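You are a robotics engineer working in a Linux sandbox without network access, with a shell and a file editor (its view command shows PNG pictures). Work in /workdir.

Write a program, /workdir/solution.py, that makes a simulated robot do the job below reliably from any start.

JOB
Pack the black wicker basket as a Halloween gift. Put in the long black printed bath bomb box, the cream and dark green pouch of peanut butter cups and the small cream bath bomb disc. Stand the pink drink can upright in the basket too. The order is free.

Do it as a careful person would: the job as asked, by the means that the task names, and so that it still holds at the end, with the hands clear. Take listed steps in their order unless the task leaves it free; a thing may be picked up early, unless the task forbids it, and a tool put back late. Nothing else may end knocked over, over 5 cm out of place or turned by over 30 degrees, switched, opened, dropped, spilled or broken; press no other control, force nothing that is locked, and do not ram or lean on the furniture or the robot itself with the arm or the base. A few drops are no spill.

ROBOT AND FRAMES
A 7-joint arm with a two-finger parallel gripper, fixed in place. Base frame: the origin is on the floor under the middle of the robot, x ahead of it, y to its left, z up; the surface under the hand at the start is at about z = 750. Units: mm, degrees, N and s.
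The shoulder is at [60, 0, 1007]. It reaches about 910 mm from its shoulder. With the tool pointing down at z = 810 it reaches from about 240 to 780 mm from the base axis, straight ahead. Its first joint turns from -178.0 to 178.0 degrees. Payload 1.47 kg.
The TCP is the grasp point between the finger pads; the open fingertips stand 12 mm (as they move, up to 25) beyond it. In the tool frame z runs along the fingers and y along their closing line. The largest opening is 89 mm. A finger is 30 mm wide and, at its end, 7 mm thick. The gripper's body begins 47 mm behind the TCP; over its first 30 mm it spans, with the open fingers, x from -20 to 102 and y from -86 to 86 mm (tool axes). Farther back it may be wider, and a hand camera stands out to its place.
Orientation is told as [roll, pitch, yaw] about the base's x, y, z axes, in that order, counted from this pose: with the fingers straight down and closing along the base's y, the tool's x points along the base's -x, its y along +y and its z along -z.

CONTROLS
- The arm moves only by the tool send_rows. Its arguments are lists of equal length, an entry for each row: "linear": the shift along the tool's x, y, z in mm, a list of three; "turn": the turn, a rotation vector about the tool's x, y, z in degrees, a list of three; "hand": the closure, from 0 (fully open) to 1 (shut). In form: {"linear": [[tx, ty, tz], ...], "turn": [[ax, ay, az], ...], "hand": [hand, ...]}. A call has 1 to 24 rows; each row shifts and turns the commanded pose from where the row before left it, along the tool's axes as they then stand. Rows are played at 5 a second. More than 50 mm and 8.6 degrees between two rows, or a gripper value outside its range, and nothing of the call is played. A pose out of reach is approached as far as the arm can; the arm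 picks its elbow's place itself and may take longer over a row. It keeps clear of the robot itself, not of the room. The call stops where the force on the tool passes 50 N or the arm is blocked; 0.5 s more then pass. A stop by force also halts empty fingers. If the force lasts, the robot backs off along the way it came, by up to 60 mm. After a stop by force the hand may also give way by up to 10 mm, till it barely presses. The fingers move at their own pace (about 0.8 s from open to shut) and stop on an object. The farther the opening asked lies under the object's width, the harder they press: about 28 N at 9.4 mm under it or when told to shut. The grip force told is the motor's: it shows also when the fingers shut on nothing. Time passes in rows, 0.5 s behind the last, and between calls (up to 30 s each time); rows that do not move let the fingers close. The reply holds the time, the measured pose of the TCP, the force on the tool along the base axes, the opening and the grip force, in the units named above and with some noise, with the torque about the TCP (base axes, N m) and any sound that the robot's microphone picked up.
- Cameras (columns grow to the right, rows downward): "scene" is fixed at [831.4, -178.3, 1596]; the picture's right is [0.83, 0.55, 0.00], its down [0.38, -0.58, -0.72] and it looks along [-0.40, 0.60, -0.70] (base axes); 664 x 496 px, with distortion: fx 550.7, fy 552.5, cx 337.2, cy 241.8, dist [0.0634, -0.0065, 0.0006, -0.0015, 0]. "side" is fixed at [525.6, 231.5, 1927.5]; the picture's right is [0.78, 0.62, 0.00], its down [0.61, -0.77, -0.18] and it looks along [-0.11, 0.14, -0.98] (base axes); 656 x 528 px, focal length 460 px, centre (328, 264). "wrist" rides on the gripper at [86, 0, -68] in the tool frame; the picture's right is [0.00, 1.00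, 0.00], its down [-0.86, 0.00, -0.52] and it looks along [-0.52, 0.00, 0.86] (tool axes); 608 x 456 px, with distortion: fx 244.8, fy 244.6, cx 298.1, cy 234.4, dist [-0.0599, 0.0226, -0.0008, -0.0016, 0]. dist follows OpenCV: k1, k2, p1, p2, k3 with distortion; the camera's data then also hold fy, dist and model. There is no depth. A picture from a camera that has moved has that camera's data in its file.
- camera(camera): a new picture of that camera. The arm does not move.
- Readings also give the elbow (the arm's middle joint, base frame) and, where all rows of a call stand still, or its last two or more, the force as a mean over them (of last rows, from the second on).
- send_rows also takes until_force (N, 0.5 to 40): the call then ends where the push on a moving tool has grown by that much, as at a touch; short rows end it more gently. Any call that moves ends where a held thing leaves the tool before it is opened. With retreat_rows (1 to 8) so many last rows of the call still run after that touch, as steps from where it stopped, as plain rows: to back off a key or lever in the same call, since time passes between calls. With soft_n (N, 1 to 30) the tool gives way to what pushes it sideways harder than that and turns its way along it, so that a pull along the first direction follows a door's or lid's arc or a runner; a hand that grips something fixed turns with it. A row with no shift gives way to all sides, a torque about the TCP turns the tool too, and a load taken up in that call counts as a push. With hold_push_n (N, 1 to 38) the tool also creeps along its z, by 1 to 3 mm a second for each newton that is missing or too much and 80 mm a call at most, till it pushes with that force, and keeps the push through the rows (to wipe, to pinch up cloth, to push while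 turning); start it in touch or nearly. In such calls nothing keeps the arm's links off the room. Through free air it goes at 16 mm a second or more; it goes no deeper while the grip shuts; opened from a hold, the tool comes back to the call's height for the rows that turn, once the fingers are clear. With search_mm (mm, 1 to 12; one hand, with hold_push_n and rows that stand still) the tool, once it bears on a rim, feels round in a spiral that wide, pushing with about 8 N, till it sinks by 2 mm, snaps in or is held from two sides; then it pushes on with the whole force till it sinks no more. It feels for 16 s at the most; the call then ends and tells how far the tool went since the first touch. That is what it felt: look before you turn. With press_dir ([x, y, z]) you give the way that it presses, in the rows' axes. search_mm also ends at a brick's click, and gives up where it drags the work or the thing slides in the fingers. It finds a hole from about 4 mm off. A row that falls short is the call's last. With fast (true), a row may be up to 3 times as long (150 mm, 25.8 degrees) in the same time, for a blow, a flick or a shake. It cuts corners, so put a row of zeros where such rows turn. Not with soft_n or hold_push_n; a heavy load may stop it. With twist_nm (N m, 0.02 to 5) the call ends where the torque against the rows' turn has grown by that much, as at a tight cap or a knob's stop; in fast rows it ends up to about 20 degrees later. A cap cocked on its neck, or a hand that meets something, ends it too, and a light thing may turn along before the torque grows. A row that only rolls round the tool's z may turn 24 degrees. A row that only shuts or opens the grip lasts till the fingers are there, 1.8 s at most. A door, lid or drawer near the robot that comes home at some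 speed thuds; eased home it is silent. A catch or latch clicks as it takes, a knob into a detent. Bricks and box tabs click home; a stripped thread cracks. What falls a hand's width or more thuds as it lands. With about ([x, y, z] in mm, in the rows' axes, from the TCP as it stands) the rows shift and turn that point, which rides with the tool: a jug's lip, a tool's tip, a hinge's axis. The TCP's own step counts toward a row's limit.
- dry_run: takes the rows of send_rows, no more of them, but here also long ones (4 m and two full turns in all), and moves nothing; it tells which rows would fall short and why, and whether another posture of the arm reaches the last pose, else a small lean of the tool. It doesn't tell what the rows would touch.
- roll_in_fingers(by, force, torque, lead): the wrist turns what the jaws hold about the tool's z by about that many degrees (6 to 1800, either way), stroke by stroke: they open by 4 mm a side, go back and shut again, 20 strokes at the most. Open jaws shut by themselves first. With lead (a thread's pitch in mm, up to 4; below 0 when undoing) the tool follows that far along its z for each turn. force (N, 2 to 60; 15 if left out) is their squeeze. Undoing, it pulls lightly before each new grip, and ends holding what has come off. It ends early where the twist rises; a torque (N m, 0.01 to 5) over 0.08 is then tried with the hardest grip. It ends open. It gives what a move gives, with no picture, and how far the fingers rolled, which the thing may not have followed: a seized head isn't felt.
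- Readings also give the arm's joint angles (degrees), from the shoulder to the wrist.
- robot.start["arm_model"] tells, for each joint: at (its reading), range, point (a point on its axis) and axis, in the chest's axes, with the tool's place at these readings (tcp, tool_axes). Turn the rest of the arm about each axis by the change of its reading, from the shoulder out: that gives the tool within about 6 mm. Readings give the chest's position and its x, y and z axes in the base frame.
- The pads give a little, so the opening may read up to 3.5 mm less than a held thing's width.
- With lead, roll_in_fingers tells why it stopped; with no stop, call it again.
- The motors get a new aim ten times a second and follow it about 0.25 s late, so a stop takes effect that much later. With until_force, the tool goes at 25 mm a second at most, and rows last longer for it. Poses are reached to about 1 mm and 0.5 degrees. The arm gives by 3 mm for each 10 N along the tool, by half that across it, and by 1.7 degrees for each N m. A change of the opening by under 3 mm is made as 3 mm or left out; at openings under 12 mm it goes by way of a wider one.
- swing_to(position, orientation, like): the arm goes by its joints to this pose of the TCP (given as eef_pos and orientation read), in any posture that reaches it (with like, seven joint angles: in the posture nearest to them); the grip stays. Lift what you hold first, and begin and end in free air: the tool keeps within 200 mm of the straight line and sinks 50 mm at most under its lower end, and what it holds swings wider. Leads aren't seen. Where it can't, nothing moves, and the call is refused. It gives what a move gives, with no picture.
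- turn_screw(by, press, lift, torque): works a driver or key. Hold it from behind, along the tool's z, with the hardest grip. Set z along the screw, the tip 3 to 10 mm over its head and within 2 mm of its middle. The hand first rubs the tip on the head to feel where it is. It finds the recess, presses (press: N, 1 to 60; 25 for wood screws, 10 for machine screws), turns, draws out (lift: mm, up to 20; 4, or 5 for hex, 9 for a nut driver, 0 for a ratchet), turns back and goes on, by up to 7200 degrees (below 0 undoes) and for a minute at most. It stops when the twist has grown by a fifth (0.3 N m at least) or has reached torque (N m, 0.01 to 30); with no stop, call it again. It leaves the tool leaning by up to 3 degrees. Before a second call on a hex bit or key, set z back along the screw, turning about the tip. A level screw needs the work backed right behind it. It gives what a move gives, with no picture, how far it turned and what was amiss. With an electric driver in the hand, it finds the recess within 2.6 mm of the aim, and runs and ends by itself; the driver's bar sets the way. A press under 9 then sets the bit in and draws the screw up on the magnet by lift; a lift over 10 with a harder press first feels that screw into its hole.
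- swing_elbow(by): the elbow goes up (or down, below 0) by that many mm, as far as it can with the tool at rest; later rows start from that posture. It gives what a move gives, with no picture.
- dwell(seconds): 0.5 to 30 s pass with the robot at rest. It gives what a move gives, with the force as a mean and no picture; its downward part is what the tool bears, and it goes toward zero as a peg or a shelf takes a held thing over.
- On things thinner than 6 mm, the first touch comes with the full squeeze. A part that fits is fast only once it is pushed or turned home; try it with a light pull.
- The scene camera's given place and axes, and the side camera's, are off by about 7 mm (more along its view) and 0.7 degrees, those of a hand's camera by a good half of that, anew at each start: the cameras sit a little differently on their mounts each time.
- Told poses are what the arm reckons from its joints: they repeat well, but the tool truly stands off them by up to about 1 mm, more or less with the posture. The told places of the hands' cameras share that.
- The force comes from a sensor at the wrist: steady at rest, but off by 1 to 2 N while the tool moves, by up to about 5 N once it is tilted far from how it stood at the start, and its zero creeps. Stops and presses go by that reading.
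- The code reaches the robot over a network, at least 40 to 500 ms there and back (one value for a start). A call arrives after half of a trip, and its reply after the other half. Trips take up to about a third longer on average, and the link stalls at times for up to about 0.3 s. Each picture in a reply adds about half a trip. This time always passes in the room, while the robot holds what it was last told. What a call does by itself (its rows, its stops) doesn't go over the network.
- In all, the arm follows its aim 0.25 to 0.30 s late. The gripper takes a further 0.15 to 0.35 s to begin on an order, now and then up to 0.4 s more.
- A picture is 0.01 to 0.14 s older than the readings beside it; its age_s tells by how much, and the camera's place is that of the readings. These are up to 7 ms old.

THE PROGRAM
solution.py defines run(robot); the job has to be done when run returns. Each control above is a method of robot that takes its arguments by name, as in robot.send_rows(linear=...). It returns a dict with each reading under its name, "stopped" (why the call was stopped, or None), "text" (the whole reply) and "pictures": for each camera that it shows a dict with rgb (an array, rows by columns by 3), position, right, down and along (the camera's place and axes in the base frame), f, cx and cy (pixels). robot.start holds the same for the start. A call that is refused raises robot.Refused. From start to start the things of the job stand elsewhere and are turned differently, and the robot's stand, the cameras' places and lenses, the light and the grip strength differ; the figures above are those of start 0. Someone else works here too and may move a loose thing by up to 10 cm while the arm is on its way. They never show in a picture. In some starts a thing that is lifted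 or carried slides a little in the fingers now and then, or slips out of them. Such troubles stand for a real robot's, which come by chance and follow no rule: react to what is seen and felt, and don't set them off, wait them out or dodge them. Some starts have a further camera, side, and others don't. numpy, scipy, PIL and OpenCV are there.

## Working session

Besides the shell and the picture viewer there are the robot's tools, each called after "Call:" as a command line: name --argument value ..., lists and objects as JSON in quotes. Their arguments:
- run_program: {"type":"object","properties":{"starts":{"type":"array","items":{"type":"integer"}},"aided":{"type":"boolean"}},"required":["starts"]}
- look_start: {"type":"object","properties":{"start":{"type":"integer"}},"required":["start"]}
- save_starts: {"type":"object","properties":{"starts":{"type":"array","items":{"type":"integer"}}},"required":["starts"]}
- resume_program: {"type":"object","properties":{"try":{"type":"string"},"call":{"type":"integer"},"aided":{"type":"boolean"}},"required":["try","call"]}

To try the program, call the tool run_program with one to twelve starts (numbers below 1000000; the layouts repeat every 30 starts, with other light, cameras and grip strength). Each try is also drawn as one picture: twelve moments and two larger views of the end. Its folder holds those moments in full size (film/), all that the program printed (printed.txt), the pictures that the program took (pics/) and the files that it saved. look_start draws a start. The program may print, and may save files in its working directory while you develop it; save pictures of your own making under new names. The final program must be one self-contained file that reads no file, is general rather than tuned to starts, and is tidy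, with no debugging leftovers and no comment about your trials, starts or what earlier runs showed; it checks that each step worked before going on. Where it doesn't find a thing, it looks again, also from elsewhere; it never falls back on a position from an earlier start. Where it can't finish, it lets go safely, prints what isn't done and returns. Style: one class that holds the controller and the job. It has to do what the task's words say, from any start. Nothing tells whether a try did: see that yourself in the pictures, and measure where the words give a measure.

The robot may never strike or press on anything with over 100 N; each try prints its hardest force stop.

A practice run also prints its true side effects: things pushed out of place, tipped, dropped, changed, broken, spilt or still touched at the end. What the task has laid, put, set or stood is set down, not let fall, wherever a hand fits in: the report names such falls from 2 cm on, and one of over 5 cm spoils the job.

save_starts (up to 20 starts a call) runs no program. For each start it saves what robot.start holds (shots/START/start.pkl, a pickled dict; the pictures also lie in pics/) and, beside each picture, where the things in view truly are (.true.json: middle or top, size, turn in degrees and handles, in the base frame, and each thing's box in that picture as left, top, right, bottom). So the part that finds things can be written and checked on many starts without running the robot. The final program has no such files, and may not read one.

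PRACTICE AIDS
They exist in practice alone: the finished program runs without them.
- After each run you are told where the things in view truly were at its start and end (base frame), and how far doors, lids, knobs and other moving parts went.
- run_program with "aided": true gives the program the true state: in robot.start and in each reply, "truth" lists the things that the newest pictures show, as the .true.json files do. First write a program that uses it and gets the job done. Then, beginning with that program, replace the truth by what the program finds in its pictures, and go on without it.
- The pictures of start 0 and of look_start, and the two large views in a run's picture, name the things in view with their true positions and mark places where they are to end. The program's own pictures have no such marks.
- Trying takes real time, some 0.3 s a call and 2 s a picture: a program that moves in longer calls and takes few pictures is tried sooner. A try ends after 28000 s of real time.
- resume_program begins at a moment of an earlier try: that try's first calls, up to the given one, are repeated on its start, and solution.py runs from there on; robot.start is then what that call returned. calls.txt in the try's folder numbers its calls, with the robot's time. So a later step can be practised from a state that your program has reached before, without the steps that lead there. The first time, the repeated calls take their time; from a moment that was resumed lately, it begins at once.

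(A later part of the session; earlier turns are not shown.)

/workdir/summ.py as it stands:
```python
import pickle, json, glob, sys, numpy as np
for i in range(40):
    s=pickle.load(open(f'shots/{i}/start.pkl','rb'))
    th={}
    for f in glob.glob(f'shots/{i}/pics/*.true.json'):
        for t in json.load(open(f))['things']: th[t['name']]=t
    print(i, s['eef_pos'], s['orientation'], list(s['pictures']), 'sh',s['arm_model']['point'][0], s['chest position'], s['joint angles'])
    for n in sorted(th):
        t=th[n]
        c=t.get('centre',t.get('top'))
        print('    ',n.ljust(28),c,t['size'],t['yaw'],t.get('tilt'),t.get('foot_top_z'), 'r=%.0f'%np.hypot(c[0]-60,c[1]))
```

```bash
cd /workdir; cat shots/26/pics/*.true.json; echo; sed -i "s/t\['size'\],t\['yaw'\]/t.get('size'),t.get('yaw')/; s/c=t.get('centre',t.get('top'))/c=t.get('centre',t.get('top',[0,0,0]))/; s/range(40)/range(26,40)/" summ.py; python3 summ.py | grep -v "^     basket"
cat > mont.py <<'E'
import sys, cv2, numpy as np
def mont(files, out, cols, w=664, h=500, labels=None):
    ims=[]
    for k,f in enumerate(files):
        im=cv2.imread(f) if isinstance(f,str) else f
        s=min(w/im.shape[1],h/im.shape[0])
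        im=cv2.resize(im,None,fx=s,fy=s,interpolation=cv2.INTER_AREA if s<1 else cv2.INTER_CUBIC)
        c=np.zeros((h,w,3),np.uint8); c[:im.shape[0],:im.shape[1]]=im[:h,:w]
        cv2.putText(c,labels[k] if labels else (f[-28:] if isinstance(f,str) else str(k)),(3,14),0,0.45,(255,255,0),1)
        ims.append(c)
    while len(ims)%cols: ims.append(np.zeros((h,w,3),np.uint8))
    cv2.imwrite(out,np.vstack([np.hstack(ims[i:i+cols]) for i in range(0,len(ims),cols)]))
if __name__=='__main__':
    mont(sys.argv[5:],sys.argv[1],int(sys.argv[2]),int(sys.argv[3]),int(sys.argv[4]))
E
mkdir -p v; python3 mont.py v/a.png 3 664 500 shots/{1,2,3,4,5,6,7,8,9}/pics/000_scene.png
```

```text
{"time_s": 0.0, "things": [{"name": "black bath bomb box", "centre": [603.0, 513.0, 804.0], "size": [252.0, 36.0, 108.0], "yaw": -84.0, "tilt": 0, "foot_top_z": [750.0, 857.0], "box": [420, 127, 454, 260]}, {"name": "boo basket", "centre": [414.0, 244.0, 846.0], "size": [374.0, 270.0, 193.0], "yaw": 135.0, "tilt": 0, "foot_top_z": [750.0, 943.0], "box": [182, 158, 429, 403]}, {"name": "pouch of peanut butter cups", "centre": [750.0, 77.0, 847.0], "size": [165.0, 73.0, 195.0], "yaw": -19.0, "tilt": 0, "foot_top_z": [750.0, 945.0], "box": [436, 353, 572, 469]}, {"name": "drink can", "centre": [231.0, 480.0, 807.0], "size": [66.0, 66.0, 115.0], "yaw": -148.0, "tilt": 0, "foot_top_z": [750.0, 865.0], "box": [229, 136, 267, 196]}, {"name": "basket", "top": [414.0, 244.0, 756.0], "size": [316.0, 216.0], "yaw": 135.0}, {"name": "bath bomb disc", "centre": [149.0, 558.0, 773.0], "size": [50.0, 16.0, 47.0], "yaw": 153.0, "tilt": 0, "foot_top_z": [750.0, 797.0], "box": [216, 134, 233, 158]}, {"name": "bath bomb box flap", "centre": [617.0, 387.0, 803.0], "handles": [[633.0, 388.0, 802.0]], "moves": "turns",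 "axis": [0.0, 0.0, -1.0], "pivot": [599.0, 385.0, 750.0], "now": 0.0, "shut_open": [0.0, 150.0], "box": [420, 226, 447, 264]}]}{"time_s": 0.0, "things": [{"name": "black bath bomb box", "centre": [603.0, 513.0, 804.0], "size": [252.0, 36.0, 108.0], "yaw": -84.0, "tilt": 0, "foot_top_z": [750.0, 857.0], "box": [184, 218, 275, 299]}, {"name": "boo basket", "centre": [414.0, 244.0, 846.0], "size": [374.0, 270.0, 193.0], "yaw": 135.0, "tilt": 0, "foot_top_z": [750.0, 943.0], "box": [296, 171, 422, 336]}, {"name": "pouch of peanut butter cups", "centre": [750.0, 77.0, 847.0], "size": [165.0, 73.0, 195.0], "yaw": -19.0, "tilt": 0, "foot_top_z": [750.0, 945.0], "box": [317, 65, 349, 144]}, {"name": "drink can", "centre": [231.0, 480.0, 807.0], "size": [66.0, 66.0, 115.0], "yaw": -148.0, "tilt": 0, "foot_top_z": [750.0, 865.0], "box": [315, 355, 342, 386]}, {"name": "basket", "top": [414.0, 244.0, 756.0], "size": [316.0, 216.0], "yaw": 135.0}, {"name": "bath bomb disc", "centre": [149.0, 558.0, 773.0], "size": [50.0, 16.0, 47.0], "yaw": 153.0, "tilt": 0, "foot_top_z": [750.0, 797.0], "box": [319, 403, 328, 424]}, {"name": "bath bomb box flap", "centre": [617.0, 387.0, 803.0], "handles": [[633.0, 388.0, 802.0]], "moves": "turns", "axis": [0.0, 0.0, -1.0], "pivot": [599.0, 385.0, 750.0], "now": 0.0, "shut_open": [0.0, 150.0]}]}{"time_s": 0.0, "things": [{"name": "black bath bomb box", "centre": [603.0, 513.0, 804.0], "size": [252.0, 36.0, 108.0], "yaw": -84.0, "tilt": 0, "foot_top_z": [750.0, 857.0], "box": [363, 193, 521, 247]}, {"name": "boo basket", "centre": [414.0, 244.0, 846.0], "size": [374.0, 270.0, 193.0], "yaw": 135.0, "tilt": 0, "foot_top_z": [750.0, 943.0], "box": [132, -1, 477, 254]}, {"name": "pouch of peanut butter cups", "centre": [750.0, 77.0, 847.0], "size": [165.0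, 73.0, 195.0], "yaw": -19.0, "tilt": 0, "foot_top_z": [750.0, 945.0], "box": [202, 236, 241, 355]}, {"name": "drink can", "centre": [231.0, 480.0, 807.0], "size": [66.0, 66.0, 115.0], "yaw": -148.0, "tilt": 0, "foot_top_z": [750.0, 865.0]}, {"name": "basket", "top": [414.0, 244.0, 756.0], "size": [316.0, 216.0], "yaw": 135.0}, {"name": "bath bomb disc", "centre": [149.0, 558.0, 773.0], "size": [50.0, 16.0, 47.0], "yaw": 153.0, "tilt": 0, "foot_top_z": [750.0, 797.0]}, {"name": "bath bomb box flap", "centre": [617.0, 387.0, 803.0], "handles": [[633.0, 388.0, 802.0]], "moves": "turns", "axis": [0.0, 0.0, -1.0], "pivot": [599.0, 385.0, 750.0], "now": 0.0, "shut_open": [0.0, 150.0], "box": [362, 205, 377, 246]}]}
26 [471.0, 251.5, 1159.6] [0.0, 0.0, 0.0] ['scene', 'wrist', 'side'] sh [60.0, 0.0, 0.0] [-0.0, -0.1, 1006.8] [16.9, 4.1, 15.5, 80.4, -1.1, 95.6, -147.7]
     bath bomb box flap           [617.0, 387.0, 803.0] None None None None r=678
     bath bomb disc               [149.0, 558.0, 773.0] [50.0, 16.0, 47.0] 153.0 0 [750.0, 797.0] r=565
     black bath bomb box          [603.0, 513.0, 804.0] [252.0, 36.0, 108.0] -84.0 0 [750.0, 857.0] r=747
     boo basket                   [414.0, 244.0, 846.0] [374.0, 270.0, 193.0] 135.0 0 [750.0, 943.0] r=430
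     drink can                    [231.0, 480.0, 807.0] [66.0, 66.0, 115.0] -148.0 0 [750.0, 865.0] r=510
     pouch of peanut butter cups  [750.0, 77.0, 847.0] [165.0, 73.0, 195.0] -19.0 0 [750.0, 945.0] r=694
27 [389.1, -238.8, 1188.1] [0.0, -0.1, 0.1] ['scene', 'wrist', 'side'] sh [60.0, 0.0, 0.0] [-0.1, 0.0, 1006.9] [-38.1, -9.4, 1.8, 90.4, 0.3, 98.9, 143.6]
     bath bomb disc               [593.0, 356.0, 773.0] [50.0, 16.0, 47.0] -44.0 0 [750.0, 797.0] r=641
     black bath bomb box          [696.0, 176.0, 804.0] [252.0, 36.0, 108.0] -114.0 0 [750.0, 857.0] r=660
     boo basket                   [415.0, 80.0, 846.0] [374.0, 270.0, 193.0] 90.0 0 [750.0, 943.0] r=364
     drink can                    [461.0, 367.0, 807.0] [66.0, 66.0, 115.0] -90.0 0 [750.0, 865.0] r=544
     ink pad                      [384.0, -360.0, 757.0] [110.0, 71.0, 14.0] 90.0 0 [750.0, 764.0] r=484
     pouch of peanut butter cups  [571.0, -294.0, 847.0] [165.0, 73.0, 195.0] 21.0 0 [750.0, 945.0] r=590
28 [379.2, 97.7, 1155.5] [0.0, 0.0, 0.0] ['scene', 'wrist', 'side'] sh [60.0, 0.0, 0.0] [-0.1, -0.1, 1007.2] [65.9, -32.0, -32.0, 109.2, -16.5, 98.4, -144.6]
     bath bomb disc               [133.0, 614.0, 773.0] [50.0, 16.0, 47.0] 64.0 0 [750.0, 797.0] r=618
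     black bath bomb box          [585.0, 540.0, 804.0] [252.0, 36.0, 108.0] -14.0 0 [750.0, 857.0] r=753
     boo basket                   [414.0, 315.0, 846.0] [374.0, 270.0, 193.0] 135.0 0 [750.0, 943.0] r=474
     drink can                    [230.0, 583.0, 807.0] [66.0, 66.0, 115.0] 16.0 0 [750.0, 865.0] r=607
     pouch of peanut butter cups  [830.0, 231.0, 847.0] [165.0, 73.0, 195.0] -169.0 0 [750.0, 945.0] r=804
29 [380.0, 294.0, 1190.5] [0.0, 0.0, 0.0] ['scene', 'wrist', 'side'] sh [60.0, 0.0, 0.0] [0.0, 0.0, 1007.1] [41.7, -3.6, 0.8, 83.8, 0.0, 99.8, -137.4]
     bath bomb disc               [517.0, 405.0, 773.0] [50.0, 16.0, 47.0] 39.0 0 [750.0, 797.0] r=611
     black bath bomb box          [801.0, 169.0, 804.0] [252.0, 36.0, 108.0] -42.0 0 [750.0, 857.0] r=760
     boo basket                   [415.0, 80.0, 846.0] [374.0, 270.0, 193.0] 90.0 0 [750.0, 943.0] r=364
     drink can                    [304.0, 322.0, 807.0] [66.0, 66.0, 115.0] -3.0 0 [750.0, 865.0] r=404
     pouch of peanut butter cups  [528.0, -421.0, 847.0] [165.0, 73.0, 195.0] 98.0 0 [750.0, 945.0] r=629
30 [81.7, 454.9, 1189.9] [0.0, 0.0, 0.0] ['scene', 'wrist', 'side'] sh [60.0, 0.0, 0.0] [0.2, 0.0, 1006.8] [86.9, 0.7, 0.3, 79.1, 0.0, 100.2, -92.8]
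     bath bomb disc               [130.0, 675.0, 773.0] [50.0, 16.0, 47.0] 111.0 0 [750.0, 797.0] r=679
     black bath bomb box          [653.0, 571.0, 804.0] [252.0, 36.0, 108.0] -157.0 0 [750.0, 857.0] r=823
     boo basket                   [449.0, 350.0, 846.0] [374.0, 270.0, 193.0] 135.0 0 [750.0, 943.0] r=523
     drink can                    [434.0, 744.0, 807.0] [66.0, 66.0, 115.0] 9.0 0 [750.0, 865.0] r=833
     pouch of peanut butter cups  [696.0, 200.0, 847.0] [165.0, 73.0, 195.0] 36.0 0 [750.0, 945.0] r=667
31 [419.8, -180.6, 1196.8] [0.1, 0.0, 0.0] ['scene', 'wrist', 'side'] sh [60.0, 0.0, 0.0] [-0.0, -0.1, 1007.0] [-49.3, -10.0, 19.2, 88.8, 3.4, 100.7, 150.2]
     bath bomb disc               [582.0, 158.0, 773.0] [50.0, 16.0, 47.0] -148.0 0 [750.0, 797.0] r=545
     black bath bomb box          [706.0, -207.0, 804.0] [252.0, 36.0, 108.0] 104.0 0 [750.0, 857.0] r=678
     boo basket                   [465.0, -170.0, 846.0] [374.0, 270.0, 193.0] 90.0 0 [750.0, 943.0] r=439
     drink can                    [716.0, 159.0, 807.0] [66.0, 66.0, 115.0] -104.0 0 [750.0, 865.0] r=675
     pouch of peanut butter cups  [616.0, -646.0, 847.0] [165.0, 73.0, 195.0] 56.0 0 [750.0, 945.0] r=852
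32 [342.0, 314.7, 1156.6] [0.0, 0.0, 0.0] ['scene', 'wrist', 'side'] sh [60.0, 0.0, 0.0] [0.1, -0.0, 1007.2] [46.5, -8.4, 1.4, 94.8, 0.2, 93.5, -132.0]
     bath bomb disc               [158.0, 415.0, 773.0] [50.0, 16.0, 47.0] 162.0 0 [750.0, 797.0] r=426
     black bath bomb box          [578.0, 571.0, 804.0] [252.0, 36.0, 108.0] -24.0 0 [750.0, 857.0] r=771
     boo basket                   [449.0, 279.0, 846.0] [374.0, 270.0, 193.0] 135.0 0 [750.0, 943.0] r=479
     drink can                    [185.0, 515.0, 807.0] [66.0, 66.0, 115.0] 11.0 0 [750.0, 865.0] r=530
     pouch of peanut butter cups  [735.0, 137.0, 847.0] [165.0, 73.0, 195.0] -53.0 0 [750.0, 945.0] r=689
33 [348.7, 88.1, 1176.2] [-0.1, 0.0, 0.0] ['scene', 'wrist', 'side'] sh [60.0, 0.0, 0.0] [-0.2, -0.1, 1007.1] [72.7, -38.8, -31.6, 108.4, -19.9, 105.2, -138.2]
     bath bomb disc               [362.0, 546.0, 773.0] [50.0, 16.0, 47.0] -9.0 0 [750.0, 797.0] r=624
     black bath bomb box          [829.0, 120.0, 804.0] [252.0, 36.0, 108.0] 1.0 0 [750.0, 857.0] r=778
     boo basket                   [415.0, 80.0, 846.0] [374.0, 270.0, 193.0] 90.0 0 [750.0, 943.0] r=364
     drink can                    [714.0, 397.0, 807.0] [66.0, 66.0, 115.0] 4.0 0 [750.0, 865.0] r=765
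     pouch of peanut butter cups  [606.0, -325.0, 847.0] [165.0, 73.0, 195.0] 108.0 0 [750.0, 945.0] r=635
34 [149.9, 437.9, 1166.8] [0.0, 0.0, 0.0] ['scene', 'wrist', 'side'] sh [60.0, 0.0, 0.0] [0.0, -0.2, 1007.1] [77.9, -2.9, 0.4, 87.2, 0.0, 95.7, -101.6]
     bath bomb disc               [174.0, 468.0, 773.0] [50.0, 16.0, 47.0] -77.0 0 [750.0, 797.0] r=482
     black bath bomb box          [678.0, 507.0, 804.0] [252.0, 36.0, 108.0] 47.0 0 [750.0, 857.0] r=799
     boo basket                   [414.0, 244.0, 846.0] [374.0, 270.0, 193.0] 135.0 0 [750.0, 943.0] r=430
     drink can                    [349.0, 580.0, 807.0] [66.0, 66.0, 115.0] -73.0 0 [750.0, 865.0] r=648
     pouch of crispy chocolates   [166.0, 682.0, 845.0] [170.0, 65.0, 190.0] 123.0 0 [750.0, 940.0] r=690
     pouch of peanut butter cups  [818.0, 149.0, 847.0] [165.0, 73.0, 195.0] 75.0 0 [750.0, 945.0] r=773
35 [171.2, 405.6, 1176.5] [0.0, 0.0, 0.0] ['scene', 'wrist', 'side'] sh [60.0, 0.0, 0.0] [0.1, -0.1, 1006.9] [72.8, -7.4, 1.6, 90.4, 0.2, 97.0, -105.6]
     bath bomb disc               [127.0, 608.0, 773.0] [50.0, 16.0, 47.0] 163.0 0 [750.0, 797.0] r=612
     black bath bomb box          [434.0, 668.0, 804.0] [252.0, 36.0, 108.0] -83.0 0 [750.0, 857.0] r=766
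     boo basket                   [414.0, 315.0, 846.0] [374.0, 270.0, 193.0] 135.0 0 [750.0, 943.0] r=474
     drink can                    [91.0, 470.0, 807.0] [66.0, 66.0, 115.0] 123.0 0 [750.0, 865.0] r=471
     pouch of peanut butter cups  [797.0, 160.0, 847.0] [165.0, 73.0, 195.0] 131.0 0 [750.0, 945.0] r=754
36 [388.1, 19.8, 1200.8] [0.0, 0.0, 0.0] ['scene', 'wrist', 'side'] sh [60.0, 0.0, 0.0] [0.1, -0.1, 1007.0] [76.7, -38.5, -40.6, 98.4, -25.7, 110.7, -146.8]
     bath bomb disc               [146.0, 426.0, 773.0] [50.0, 16.0, 47.0] -178.0 0 [750.0, 797.0] r=435
     black bath bomb box          [617.0, 472.0, 804.0] [252.0, 36.0, 108.0] -102.0 0 [750.0, 857.0] r=730
     boo basket                   [414.0, 244.0, 846.0] [374.0, 270.0, 193.0] 135.0 0 [750.0, 943.0] r=430
     drink can                    [395.0, 635.0, 807.0] [66.0, 66.0, 115.0] -143.0 0 [750.0, 865.0] r=718
     pouch of peanut butter cups  [838.0, 41.0, 847.0] [165.0, 73.0, 195.0] -78.0 0 [750.0, 945.0] r=779
37 [389.4, -43.3, 1254.3] [0.0, 0.0, 0.1] ['scene', 'wrist', 'side'] sh [60.0, 0.0, 0.0] [-0.1, 0.1, 1006.9] [-99.5, -39.1, 44.8, 82.0, 32.2, 123.4, 137.2]
     bath bomb disc               [105.0, 546.0, 773.0] [50.0, 16.0, 47.0] -100.0 0 [750.0, 797.0] r=548
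     black bath bomb box          [691.0, 482.0, 804.0] [252.0, 36.0, 108.0] 91.0 0 [750.0, 857.0] r=794
     boo basket                   [414.0, 244.0, 846.0] [374.0, 270.0, 193.0] 135.0 0 [750.0, 943.0] r=430
     drink can                    [83.0, 416.0, 807.0] [66.0, 66.0, 115.0] 108.0 0 [750.0, 865.0] r=417
     pouch of peanut butter cups  [772.0, 64.0, 847.0] [165.0, 73.0, 195.0] -172.0 0 [750.0, 945.0] r=715
38 [359.0, 296.2, 1161.7] [0.0, 0.1, -0.1] ['scene', 'wrist', 'side'] sh [60.0, 0.0, 0.0] [-0.2, -0.1, 1006.9] [42.9, -8.3, 1.6, 93.9, 0.3, 94.5, -135.4]
     bath bomb disc               [337.0, 226.0, 773.0] [50.0, 16.0, 47.0] 41.0 0 [750.0, 797.0] r=357
     black bath bomb box          [790.0, -140.0, 804.0] [252.0, 36.0, 108.0] 37.0 0 [750.0, 857.0] r=743
     boo basket                   [415.0, -120.0, 846.0] [374.0, 270.0, 193.0] 90.0 0 [750.0, 943.0] r=375
     candy jar lid                [550.0, 550.0, 862.0] [76.0, 76.0, 15.0] 90.0 0 [855.0, 870.0] r=737
     drink can                    [394.0, 344.0, 807.0] [66.0, 66.0, 115.0] -123.0 0 [750.0, 865.0] r=479
     pouch of crispy chocolates   [550.0, 365.0, 845.0] [170.0, 65.0, 190.0] 78.0 0 [750.0, 940.0] r=611
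     pouch of peanut butter cups  [384.0, -402.0, 847.0] [165.0, 73.0, 195.0] 171.0 0 [750.0, 945.0] r=516
     treat tub                    [375.0, 505.0, 785.0] [90.0, 88.0, 70.0] 90.0 0 [750.0, 820.0] r=595
39 [391.7, -0.8, 1238.8] [0.0, -0.1, 0.0] ['scene', 'wrist', 'side'] sh [60.0, 0.0, 0.0] [0.0, -0.0, 1007.0] [-97.4, -45.7, 43.1, 85.9, 36.6, 124.7, 138.7]
     bath bomb disc               [466.0, 22.0, 773.0] [50.0, 16.0, 47.0] 152.0 0 [750.0, 797.0] r=407
     black bath bomb box          [657.0, -483.0, 804.0] [252.0, 36.0, 108.0] 49.0 0 [750.0, 857.0] r=768
     boo basket                   [350.0, -237.0, 846.0] [374.0, 270.0, 193.0] 45.0 0 [750.0, 943.0] r=375
     drink can                    [711.0, -135.0, 807.0] [66.0, 66.0, 115.0] 10.0 0 [750.0, 865.0] r=665
     pouch of peanut butter cups  [184.0, -627.0, 847.0] [165.0, 73.0, 195.0] 175.0 0 [750.0, 945.0] r=639
```

View /workdir/v/a.png

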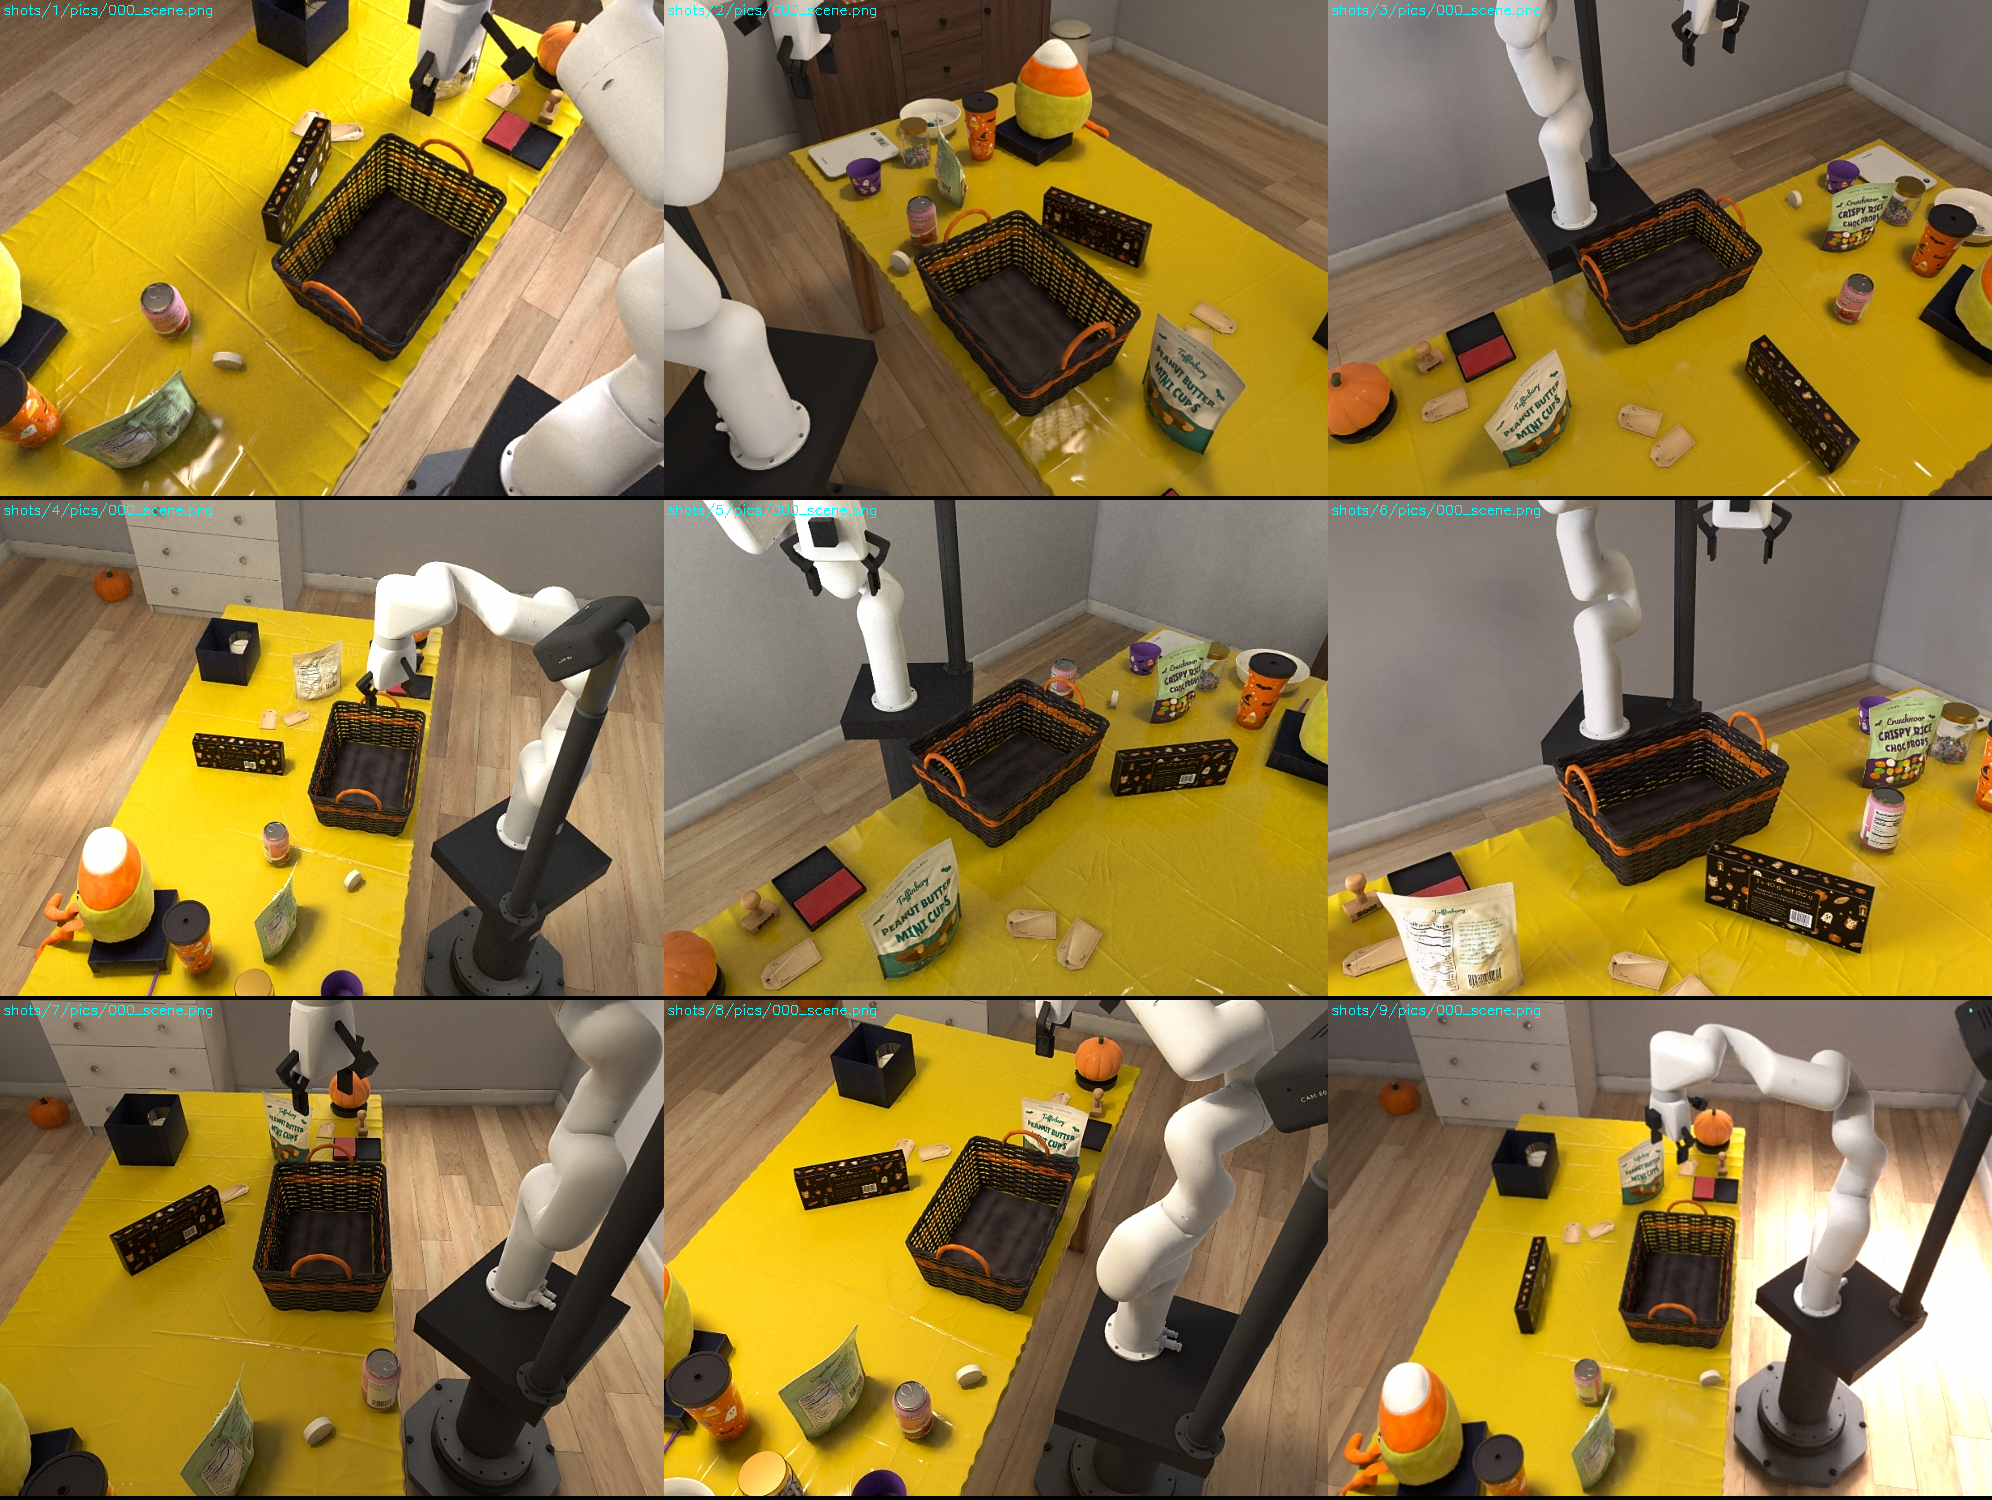

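```bash
cd /workdir; python3 mont.py v/a.png 3 664 500 shots/{1,2,3,4,5,6,7,8,9}/pics/000_side.png;  python3 mont.py v/b.png 3 664 500 shots/{1,2,3,4,5,6,7,8,9}/pics/000_wrist.png
```

```text
(no output)
```

View /workdir/v/a.png

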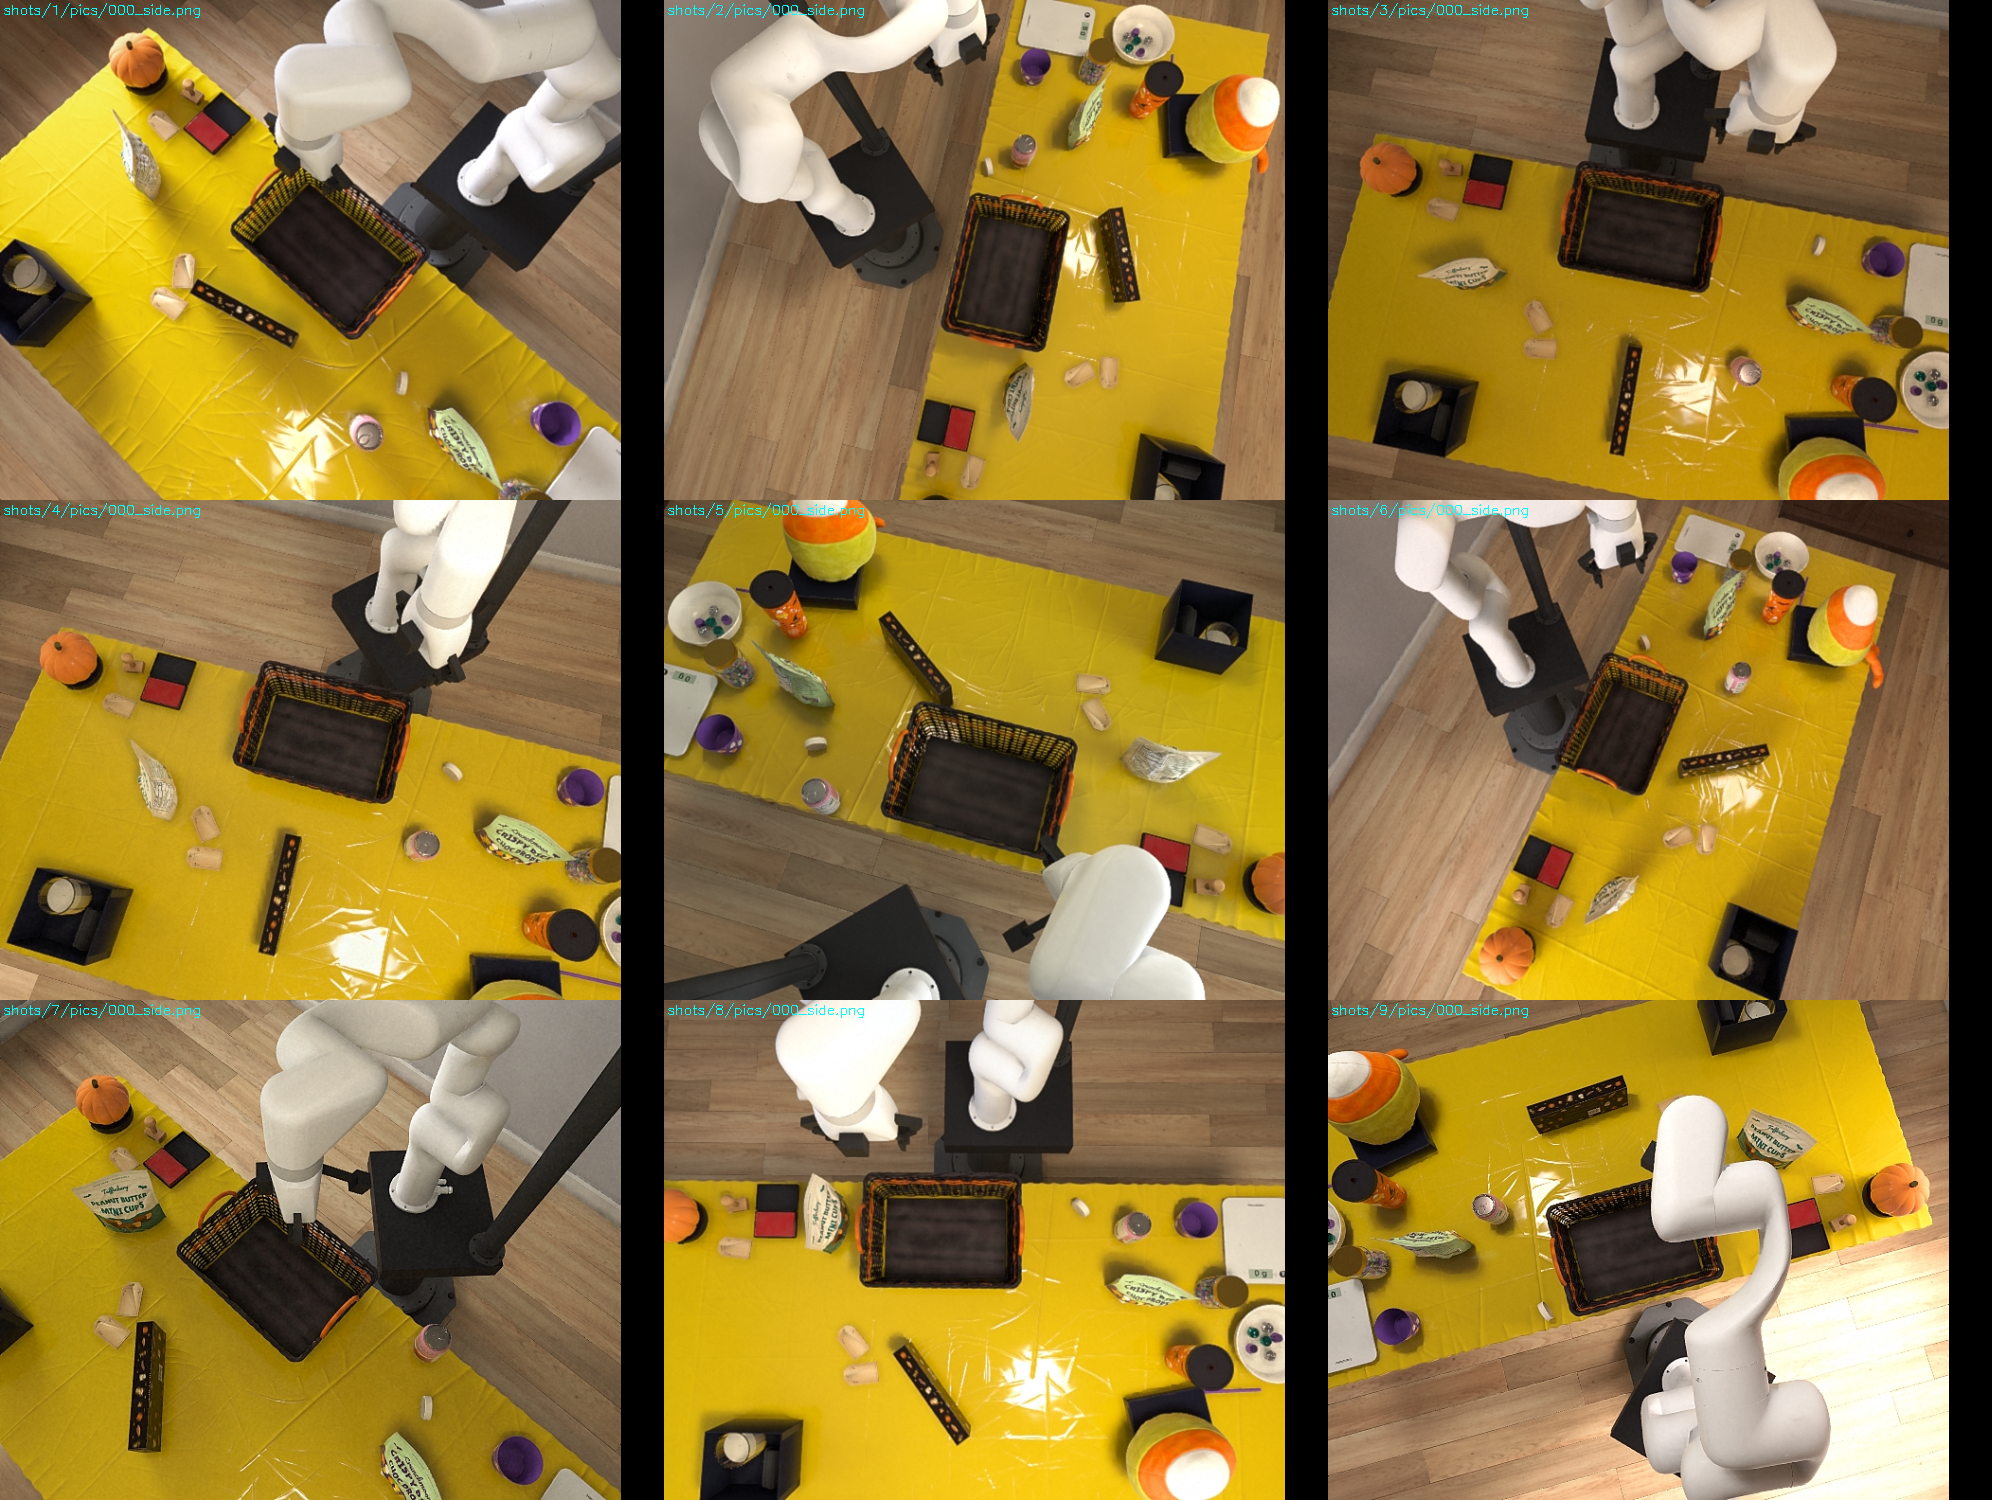

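View /workdir/v/b.png

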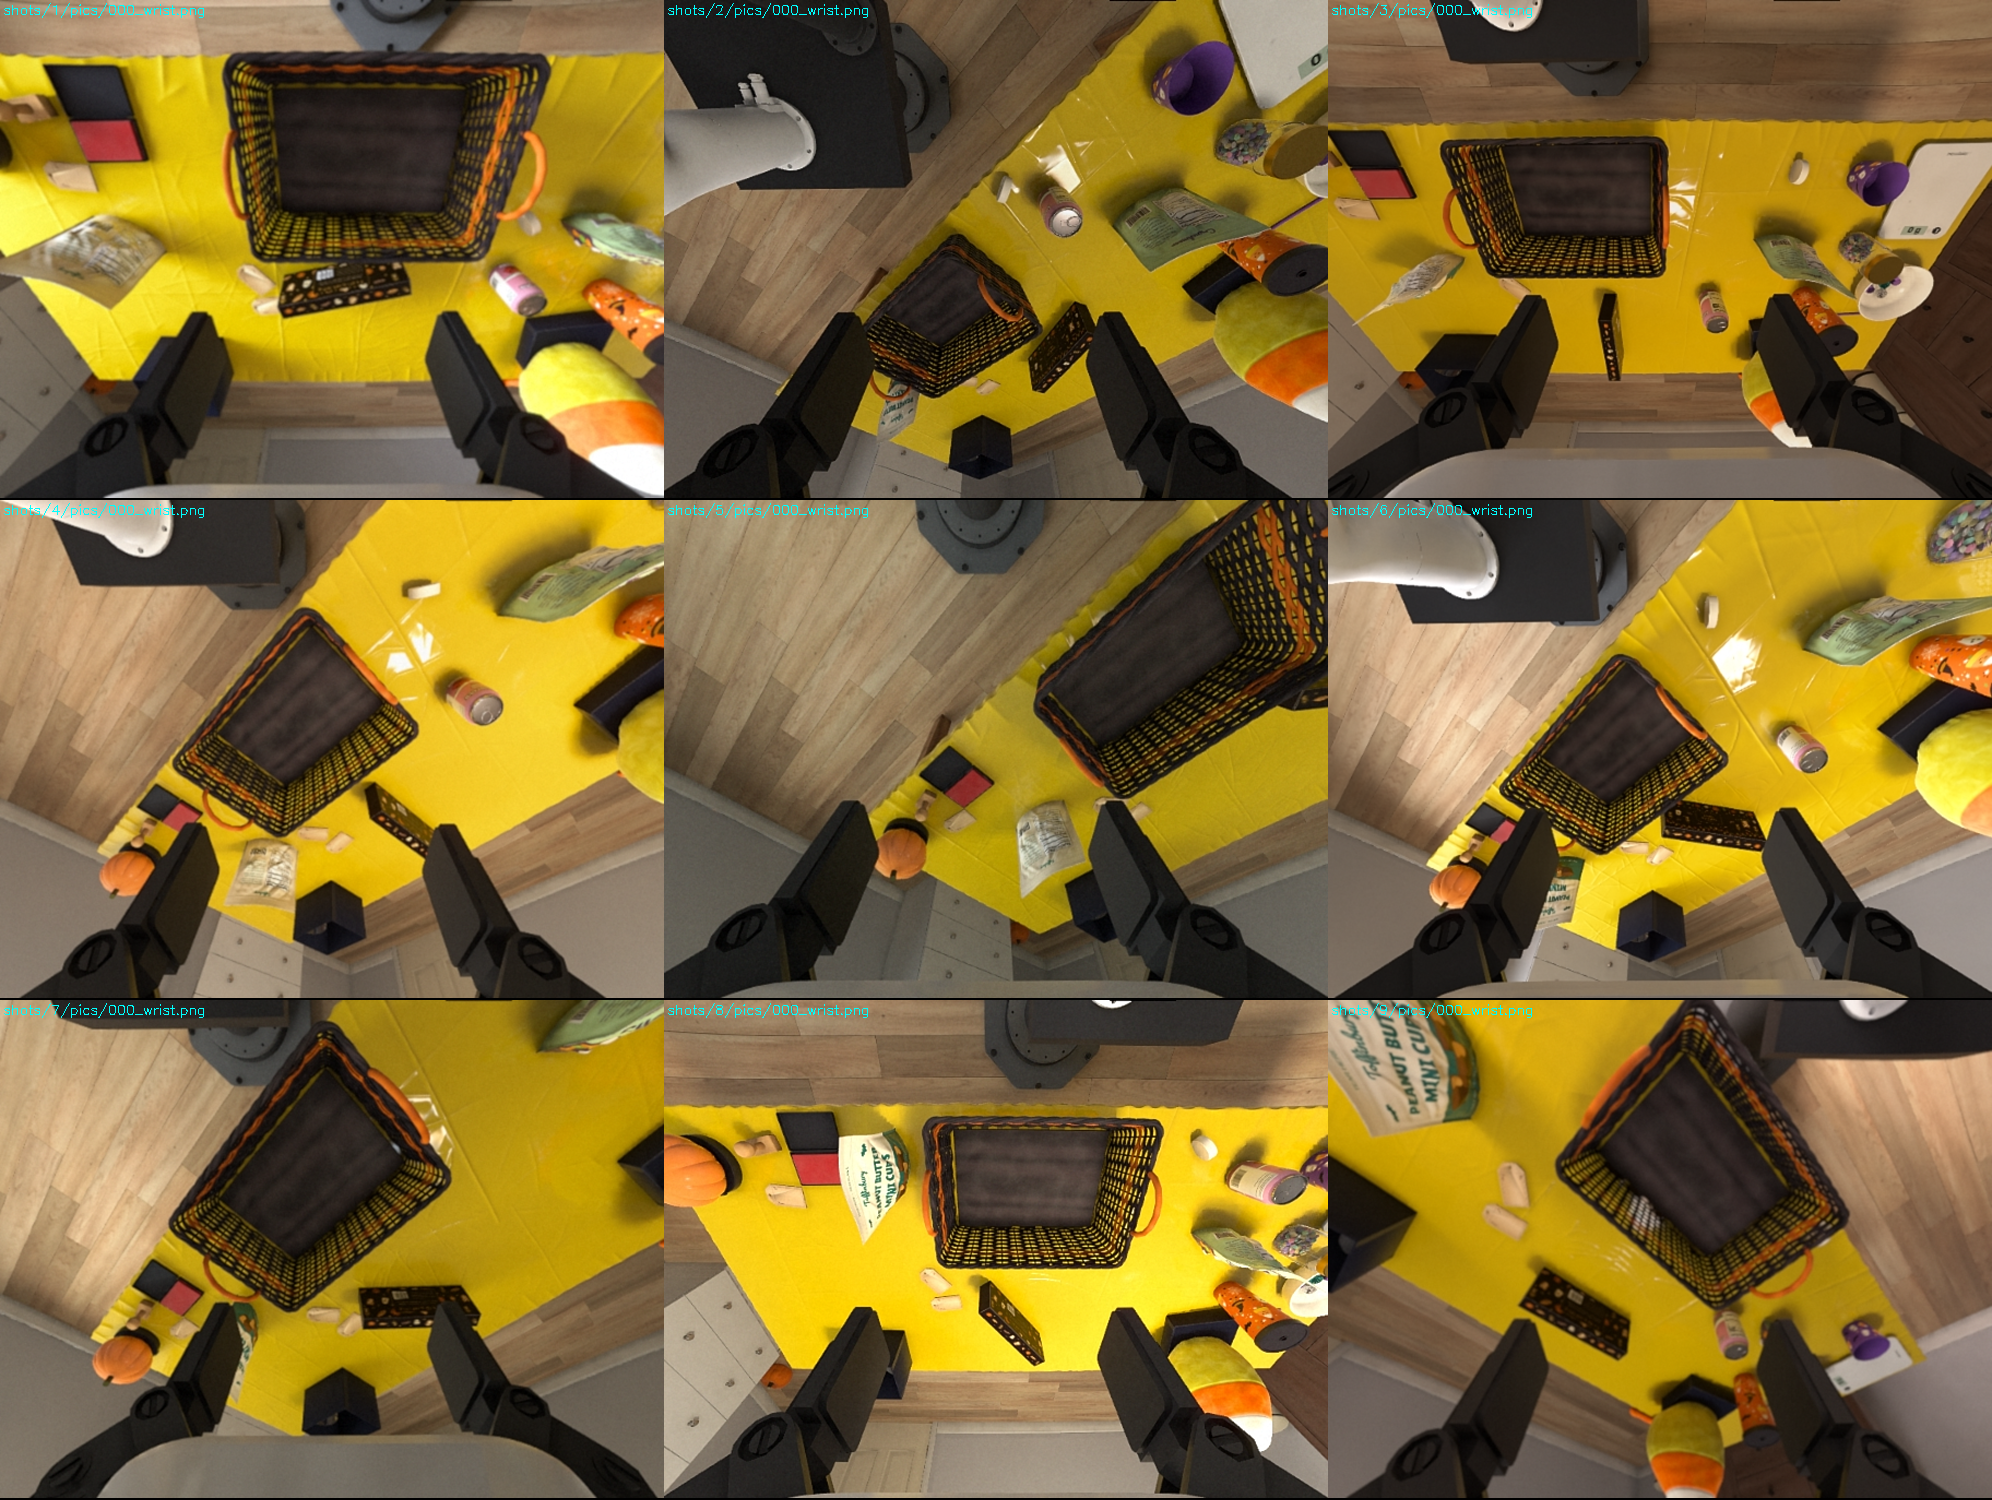

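```bash
cd /workdir; python3 - <<'E'
import pickle, numpy as np
from scipy.spatial.transform import Rotation as Ro
np.set_printoptions(precision=2,suppress=True,linewidth=200)
R0=np.diag([-1.,1,-1])
for i in range(0,40,2):
    s=pickle.load(open(f'shots/{i}/start.pkl','rb'))
    R=Ro.from_euler('xyz',s['orientation'],degrees=True).as_matrix()@R0
    w=s['pictures']['wrist']
    print(i,R.T@(w['position']-s['eef_pos']),R.T@w['along'],R.T@w['right'],w['f'],w['rgb'].shape[:2],w.get('dist'), s['pictures']['scene']['position'], s['pictures']['scene']['f'])
E
cat > solution.py <<'E'
import numpy as np, time, pickle
from scipy.spatial.transform import Rotation as Ro
R0=np.diag([-1.,1,-1])
def Rz(a): return Ro.from_euler('z',a,degrees=True).as_matrix()
def Ry(a): return Ro.from_euler('y',a,degrees=True).as_matrix()
def rpy(R): return Ro.from_matrix(R@R0).as_euler('xyz',degrees=True).tolist()
def run(robot):
    print(robot.start.get('truth'))
    def show(r,t0):
        print(time.time()-t0, list(r['pictures']) if r.get('pictures') else None, r['text'], [k for k in r]); print()
    for az,r,z,tilt in [(-60,400,1230,30),(-20,400,1230,30),(20,400,1230,30),(60,400,1230,30),(95,400,1230,30),(60,640,1180,20),(30,640,1180,20),(0,640,1180,20)]:
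        R=Rz(az)@Ry(-tilt)@Rz(180)@R0
        p=[60+r*np.cos(np.radians(az)),r*np.sin(np.radians(az)),z]
        t0=time.time()
        try:
            show(robot.swing_to(position=p,orientation=rpy(R),like=[az,0,0,90,0,60,0]),t0)
        except robot.Refused as e: print('refused',e)
        t0=time.time()
        show(robot.camera(camera='wrist'),t0)
    t0=time.time()
    print(robot.dry_run(linear=[[100,0,0],[200,0,0]],turn=[[0,0,0]]*2,hand=[0,0]))
    show(robot.send_rows(linear=[[-20,0,0]]*5,turn=[[0,0,0]]*5,hand=[0.5]*5),t0)
    t0=time.time()
    show(robot.send_rows(linear=[[0,0,0]],turn=[[0,0,0]],hand=[1]),t0)
    t0=time.time()
    show(robot.dwell(seconds=0.5),t0)
E
```

```text
0 [ 86.9   -0.42 -66.9 ] [-0.52  0.    0.86] [0. 1. 0.] 244.8 (456, 608) [-0.06  0.02 -0.   -0.    0.  ] [ 831.4 -178.3 1596. ] 550.7
2 [ 86.5  -0.6 -66.6] [-0.52  0.    0.86] [ 0.  1. -0.] 244.8 (456, 608) [-0.06  0.02 -0.   -0.    0.  ] [ 525.9 -421.7 1603.2] 542.8
4 [ 87.1  -0.4 -66.8] [-0.52 -0.    0.86] [-0.  1.  0.] 244.8 (456, 608) [-0.06  0.02 -0.   -0.    0.  ] [-550.6 1006.  2190.6] 665.4
6 [ 85.7   -0.14 -66.4 ] [-0.52 -0.    0.86] [-0.  1.  0.] 244.8 (456, 608) [-0.06  0.02 -0.   -0.    0.  ] [1375.   441.9 1512.2] 620.3
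8 [ 85.8  -0.4 -66.8] [-0.52 -0.    0.86] [-0.  1.  0.] 244.8 (456, 608) [-0.06  0.02 -0.   -0.    0.  ] [  48.4  807.1 1931.9] 665.4
10 [ 86.7  -0.4 -66.8] [-0.52 -0.    0.86] [0. 1. 0.] 244.8 (456, 608) [-0.06  0.02 -0.   -0.    0.  ] [1683.5 -872.2 2032.2] 665.4
12 [ 87.1    0.45 -66.5 ] [-0.52  0.    0.86] [ 0.  1. -0.] 244.8 (456, 608) [-0.06  0.02 -0.   -0.    0.  ] [-210.2 1270.9 2113.3] 665.4
14 [ 86.8   0.5 -66.4] [-0.52 -0.    0.86] [0. 1. 0.] 244.8 (456, 608) [-0.06  0.02 -0.   -0.    0.  ] [-195.9  428.1 1681.1] 466.8
16 [ 86.5   0.4 -66.7] [-0.52  0.    0.86] [ 0.  1. -0.] 244.8 (456, 608) [-0.06  0.02 -0.   -0.    0.  ] [-127.9  816.4 1776.4] 452.6
18 [ 86.68   0.69 -66.35] [-0.52  0.    0.86] [-0.  1. -0.] 244.8 (456, 608) [-0.06  0.02 -0.   -0.    0.  ] [1078.5  464.7 1703.6] 498.3
20 [ 85.8   -0.27 -66.8 ] [-0.52  0.    0.86] [0. 1. 0.] 244.8 (456, 608) [-0.06  0.02 -0.   -0.    0.  ] [ 492.9 -353.6 1768. ] 634.2
22 [ 86.68   0.4  -66.85] [-0.52  0.    0.86] [ 0.  1. -0.] 244.8 (456, 608) [-0.06  0.02 -0.   -0.    0.  ] [ 577.4 -844.9 1729. ] 593.9
24 [ 86.1   -0.35 -66.7 ] [-0.52 -0.    0.86] [-0.  1.  0.] 244.8 (456, 608) [-0.06  0.02 -0.   -0.    0.  ] [-320.9  408.6 1644.7] 485.3
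26 [ 86.4   0.1 -66.9] [-0.52 -0.    0.86] [-0.  1.  0.] 244.8 (456, 608) [-0.06  0.02 -0.   -0.    0.  ] [ 637.8 -340.8 1728.5] 644.9
28 [ 87.3   0.3 -66.8] [-0.52  0.    0.86] [ 0.  1. -0.] 244.8 (456, 608) [-0.06  0.02 -0.   -0.    0.  ] [ 765.2 -157.7 1756. ] 576.6
30 [ 86.1  -0.6 -66.1] [-0.52  0.    0.86] [-0.  1. -0.] 244.8 (456, 608) [-0.06  0.02 -0.   -0.    0.  ] [ 807.6 -221.8 1560. ] 542.6
32 [ 86.7  -0.5 -66.5] [-0.52  0.    0.86] [0. 1. 0.] 244.8 (456, 608) [-0.06  0.02 -0.   -0.    0.  ] [ 635.4 -468.9 1512.9] 566.9
34 [ 86.5  -0.6 -67. ] [-0.52 -0.    0.86] [0. 1. 0.] 244.8 (456, 608) [-0.06  0.02 -0.   -0.    0.  ] [-841.   708.4 2016.7] 665.4
36 [ 87.2   0.3 -66.6] [-0.52  0.    0.86] [0. 1. 0.] 244.8 (456, 608) [-0.06  0.02 -0.   -0.    0.  ] [-373.9  721.4 1924.2] 665.4
38 [ 86.31  -0.75 -66.25] [-0.52  0.    0.86] [-0.  1. -0.] 244.8 (456, 608) [-0.06  0.02 -0.   -0.    0.  ] [-172.7  885.2 1691.5] 665.4
```

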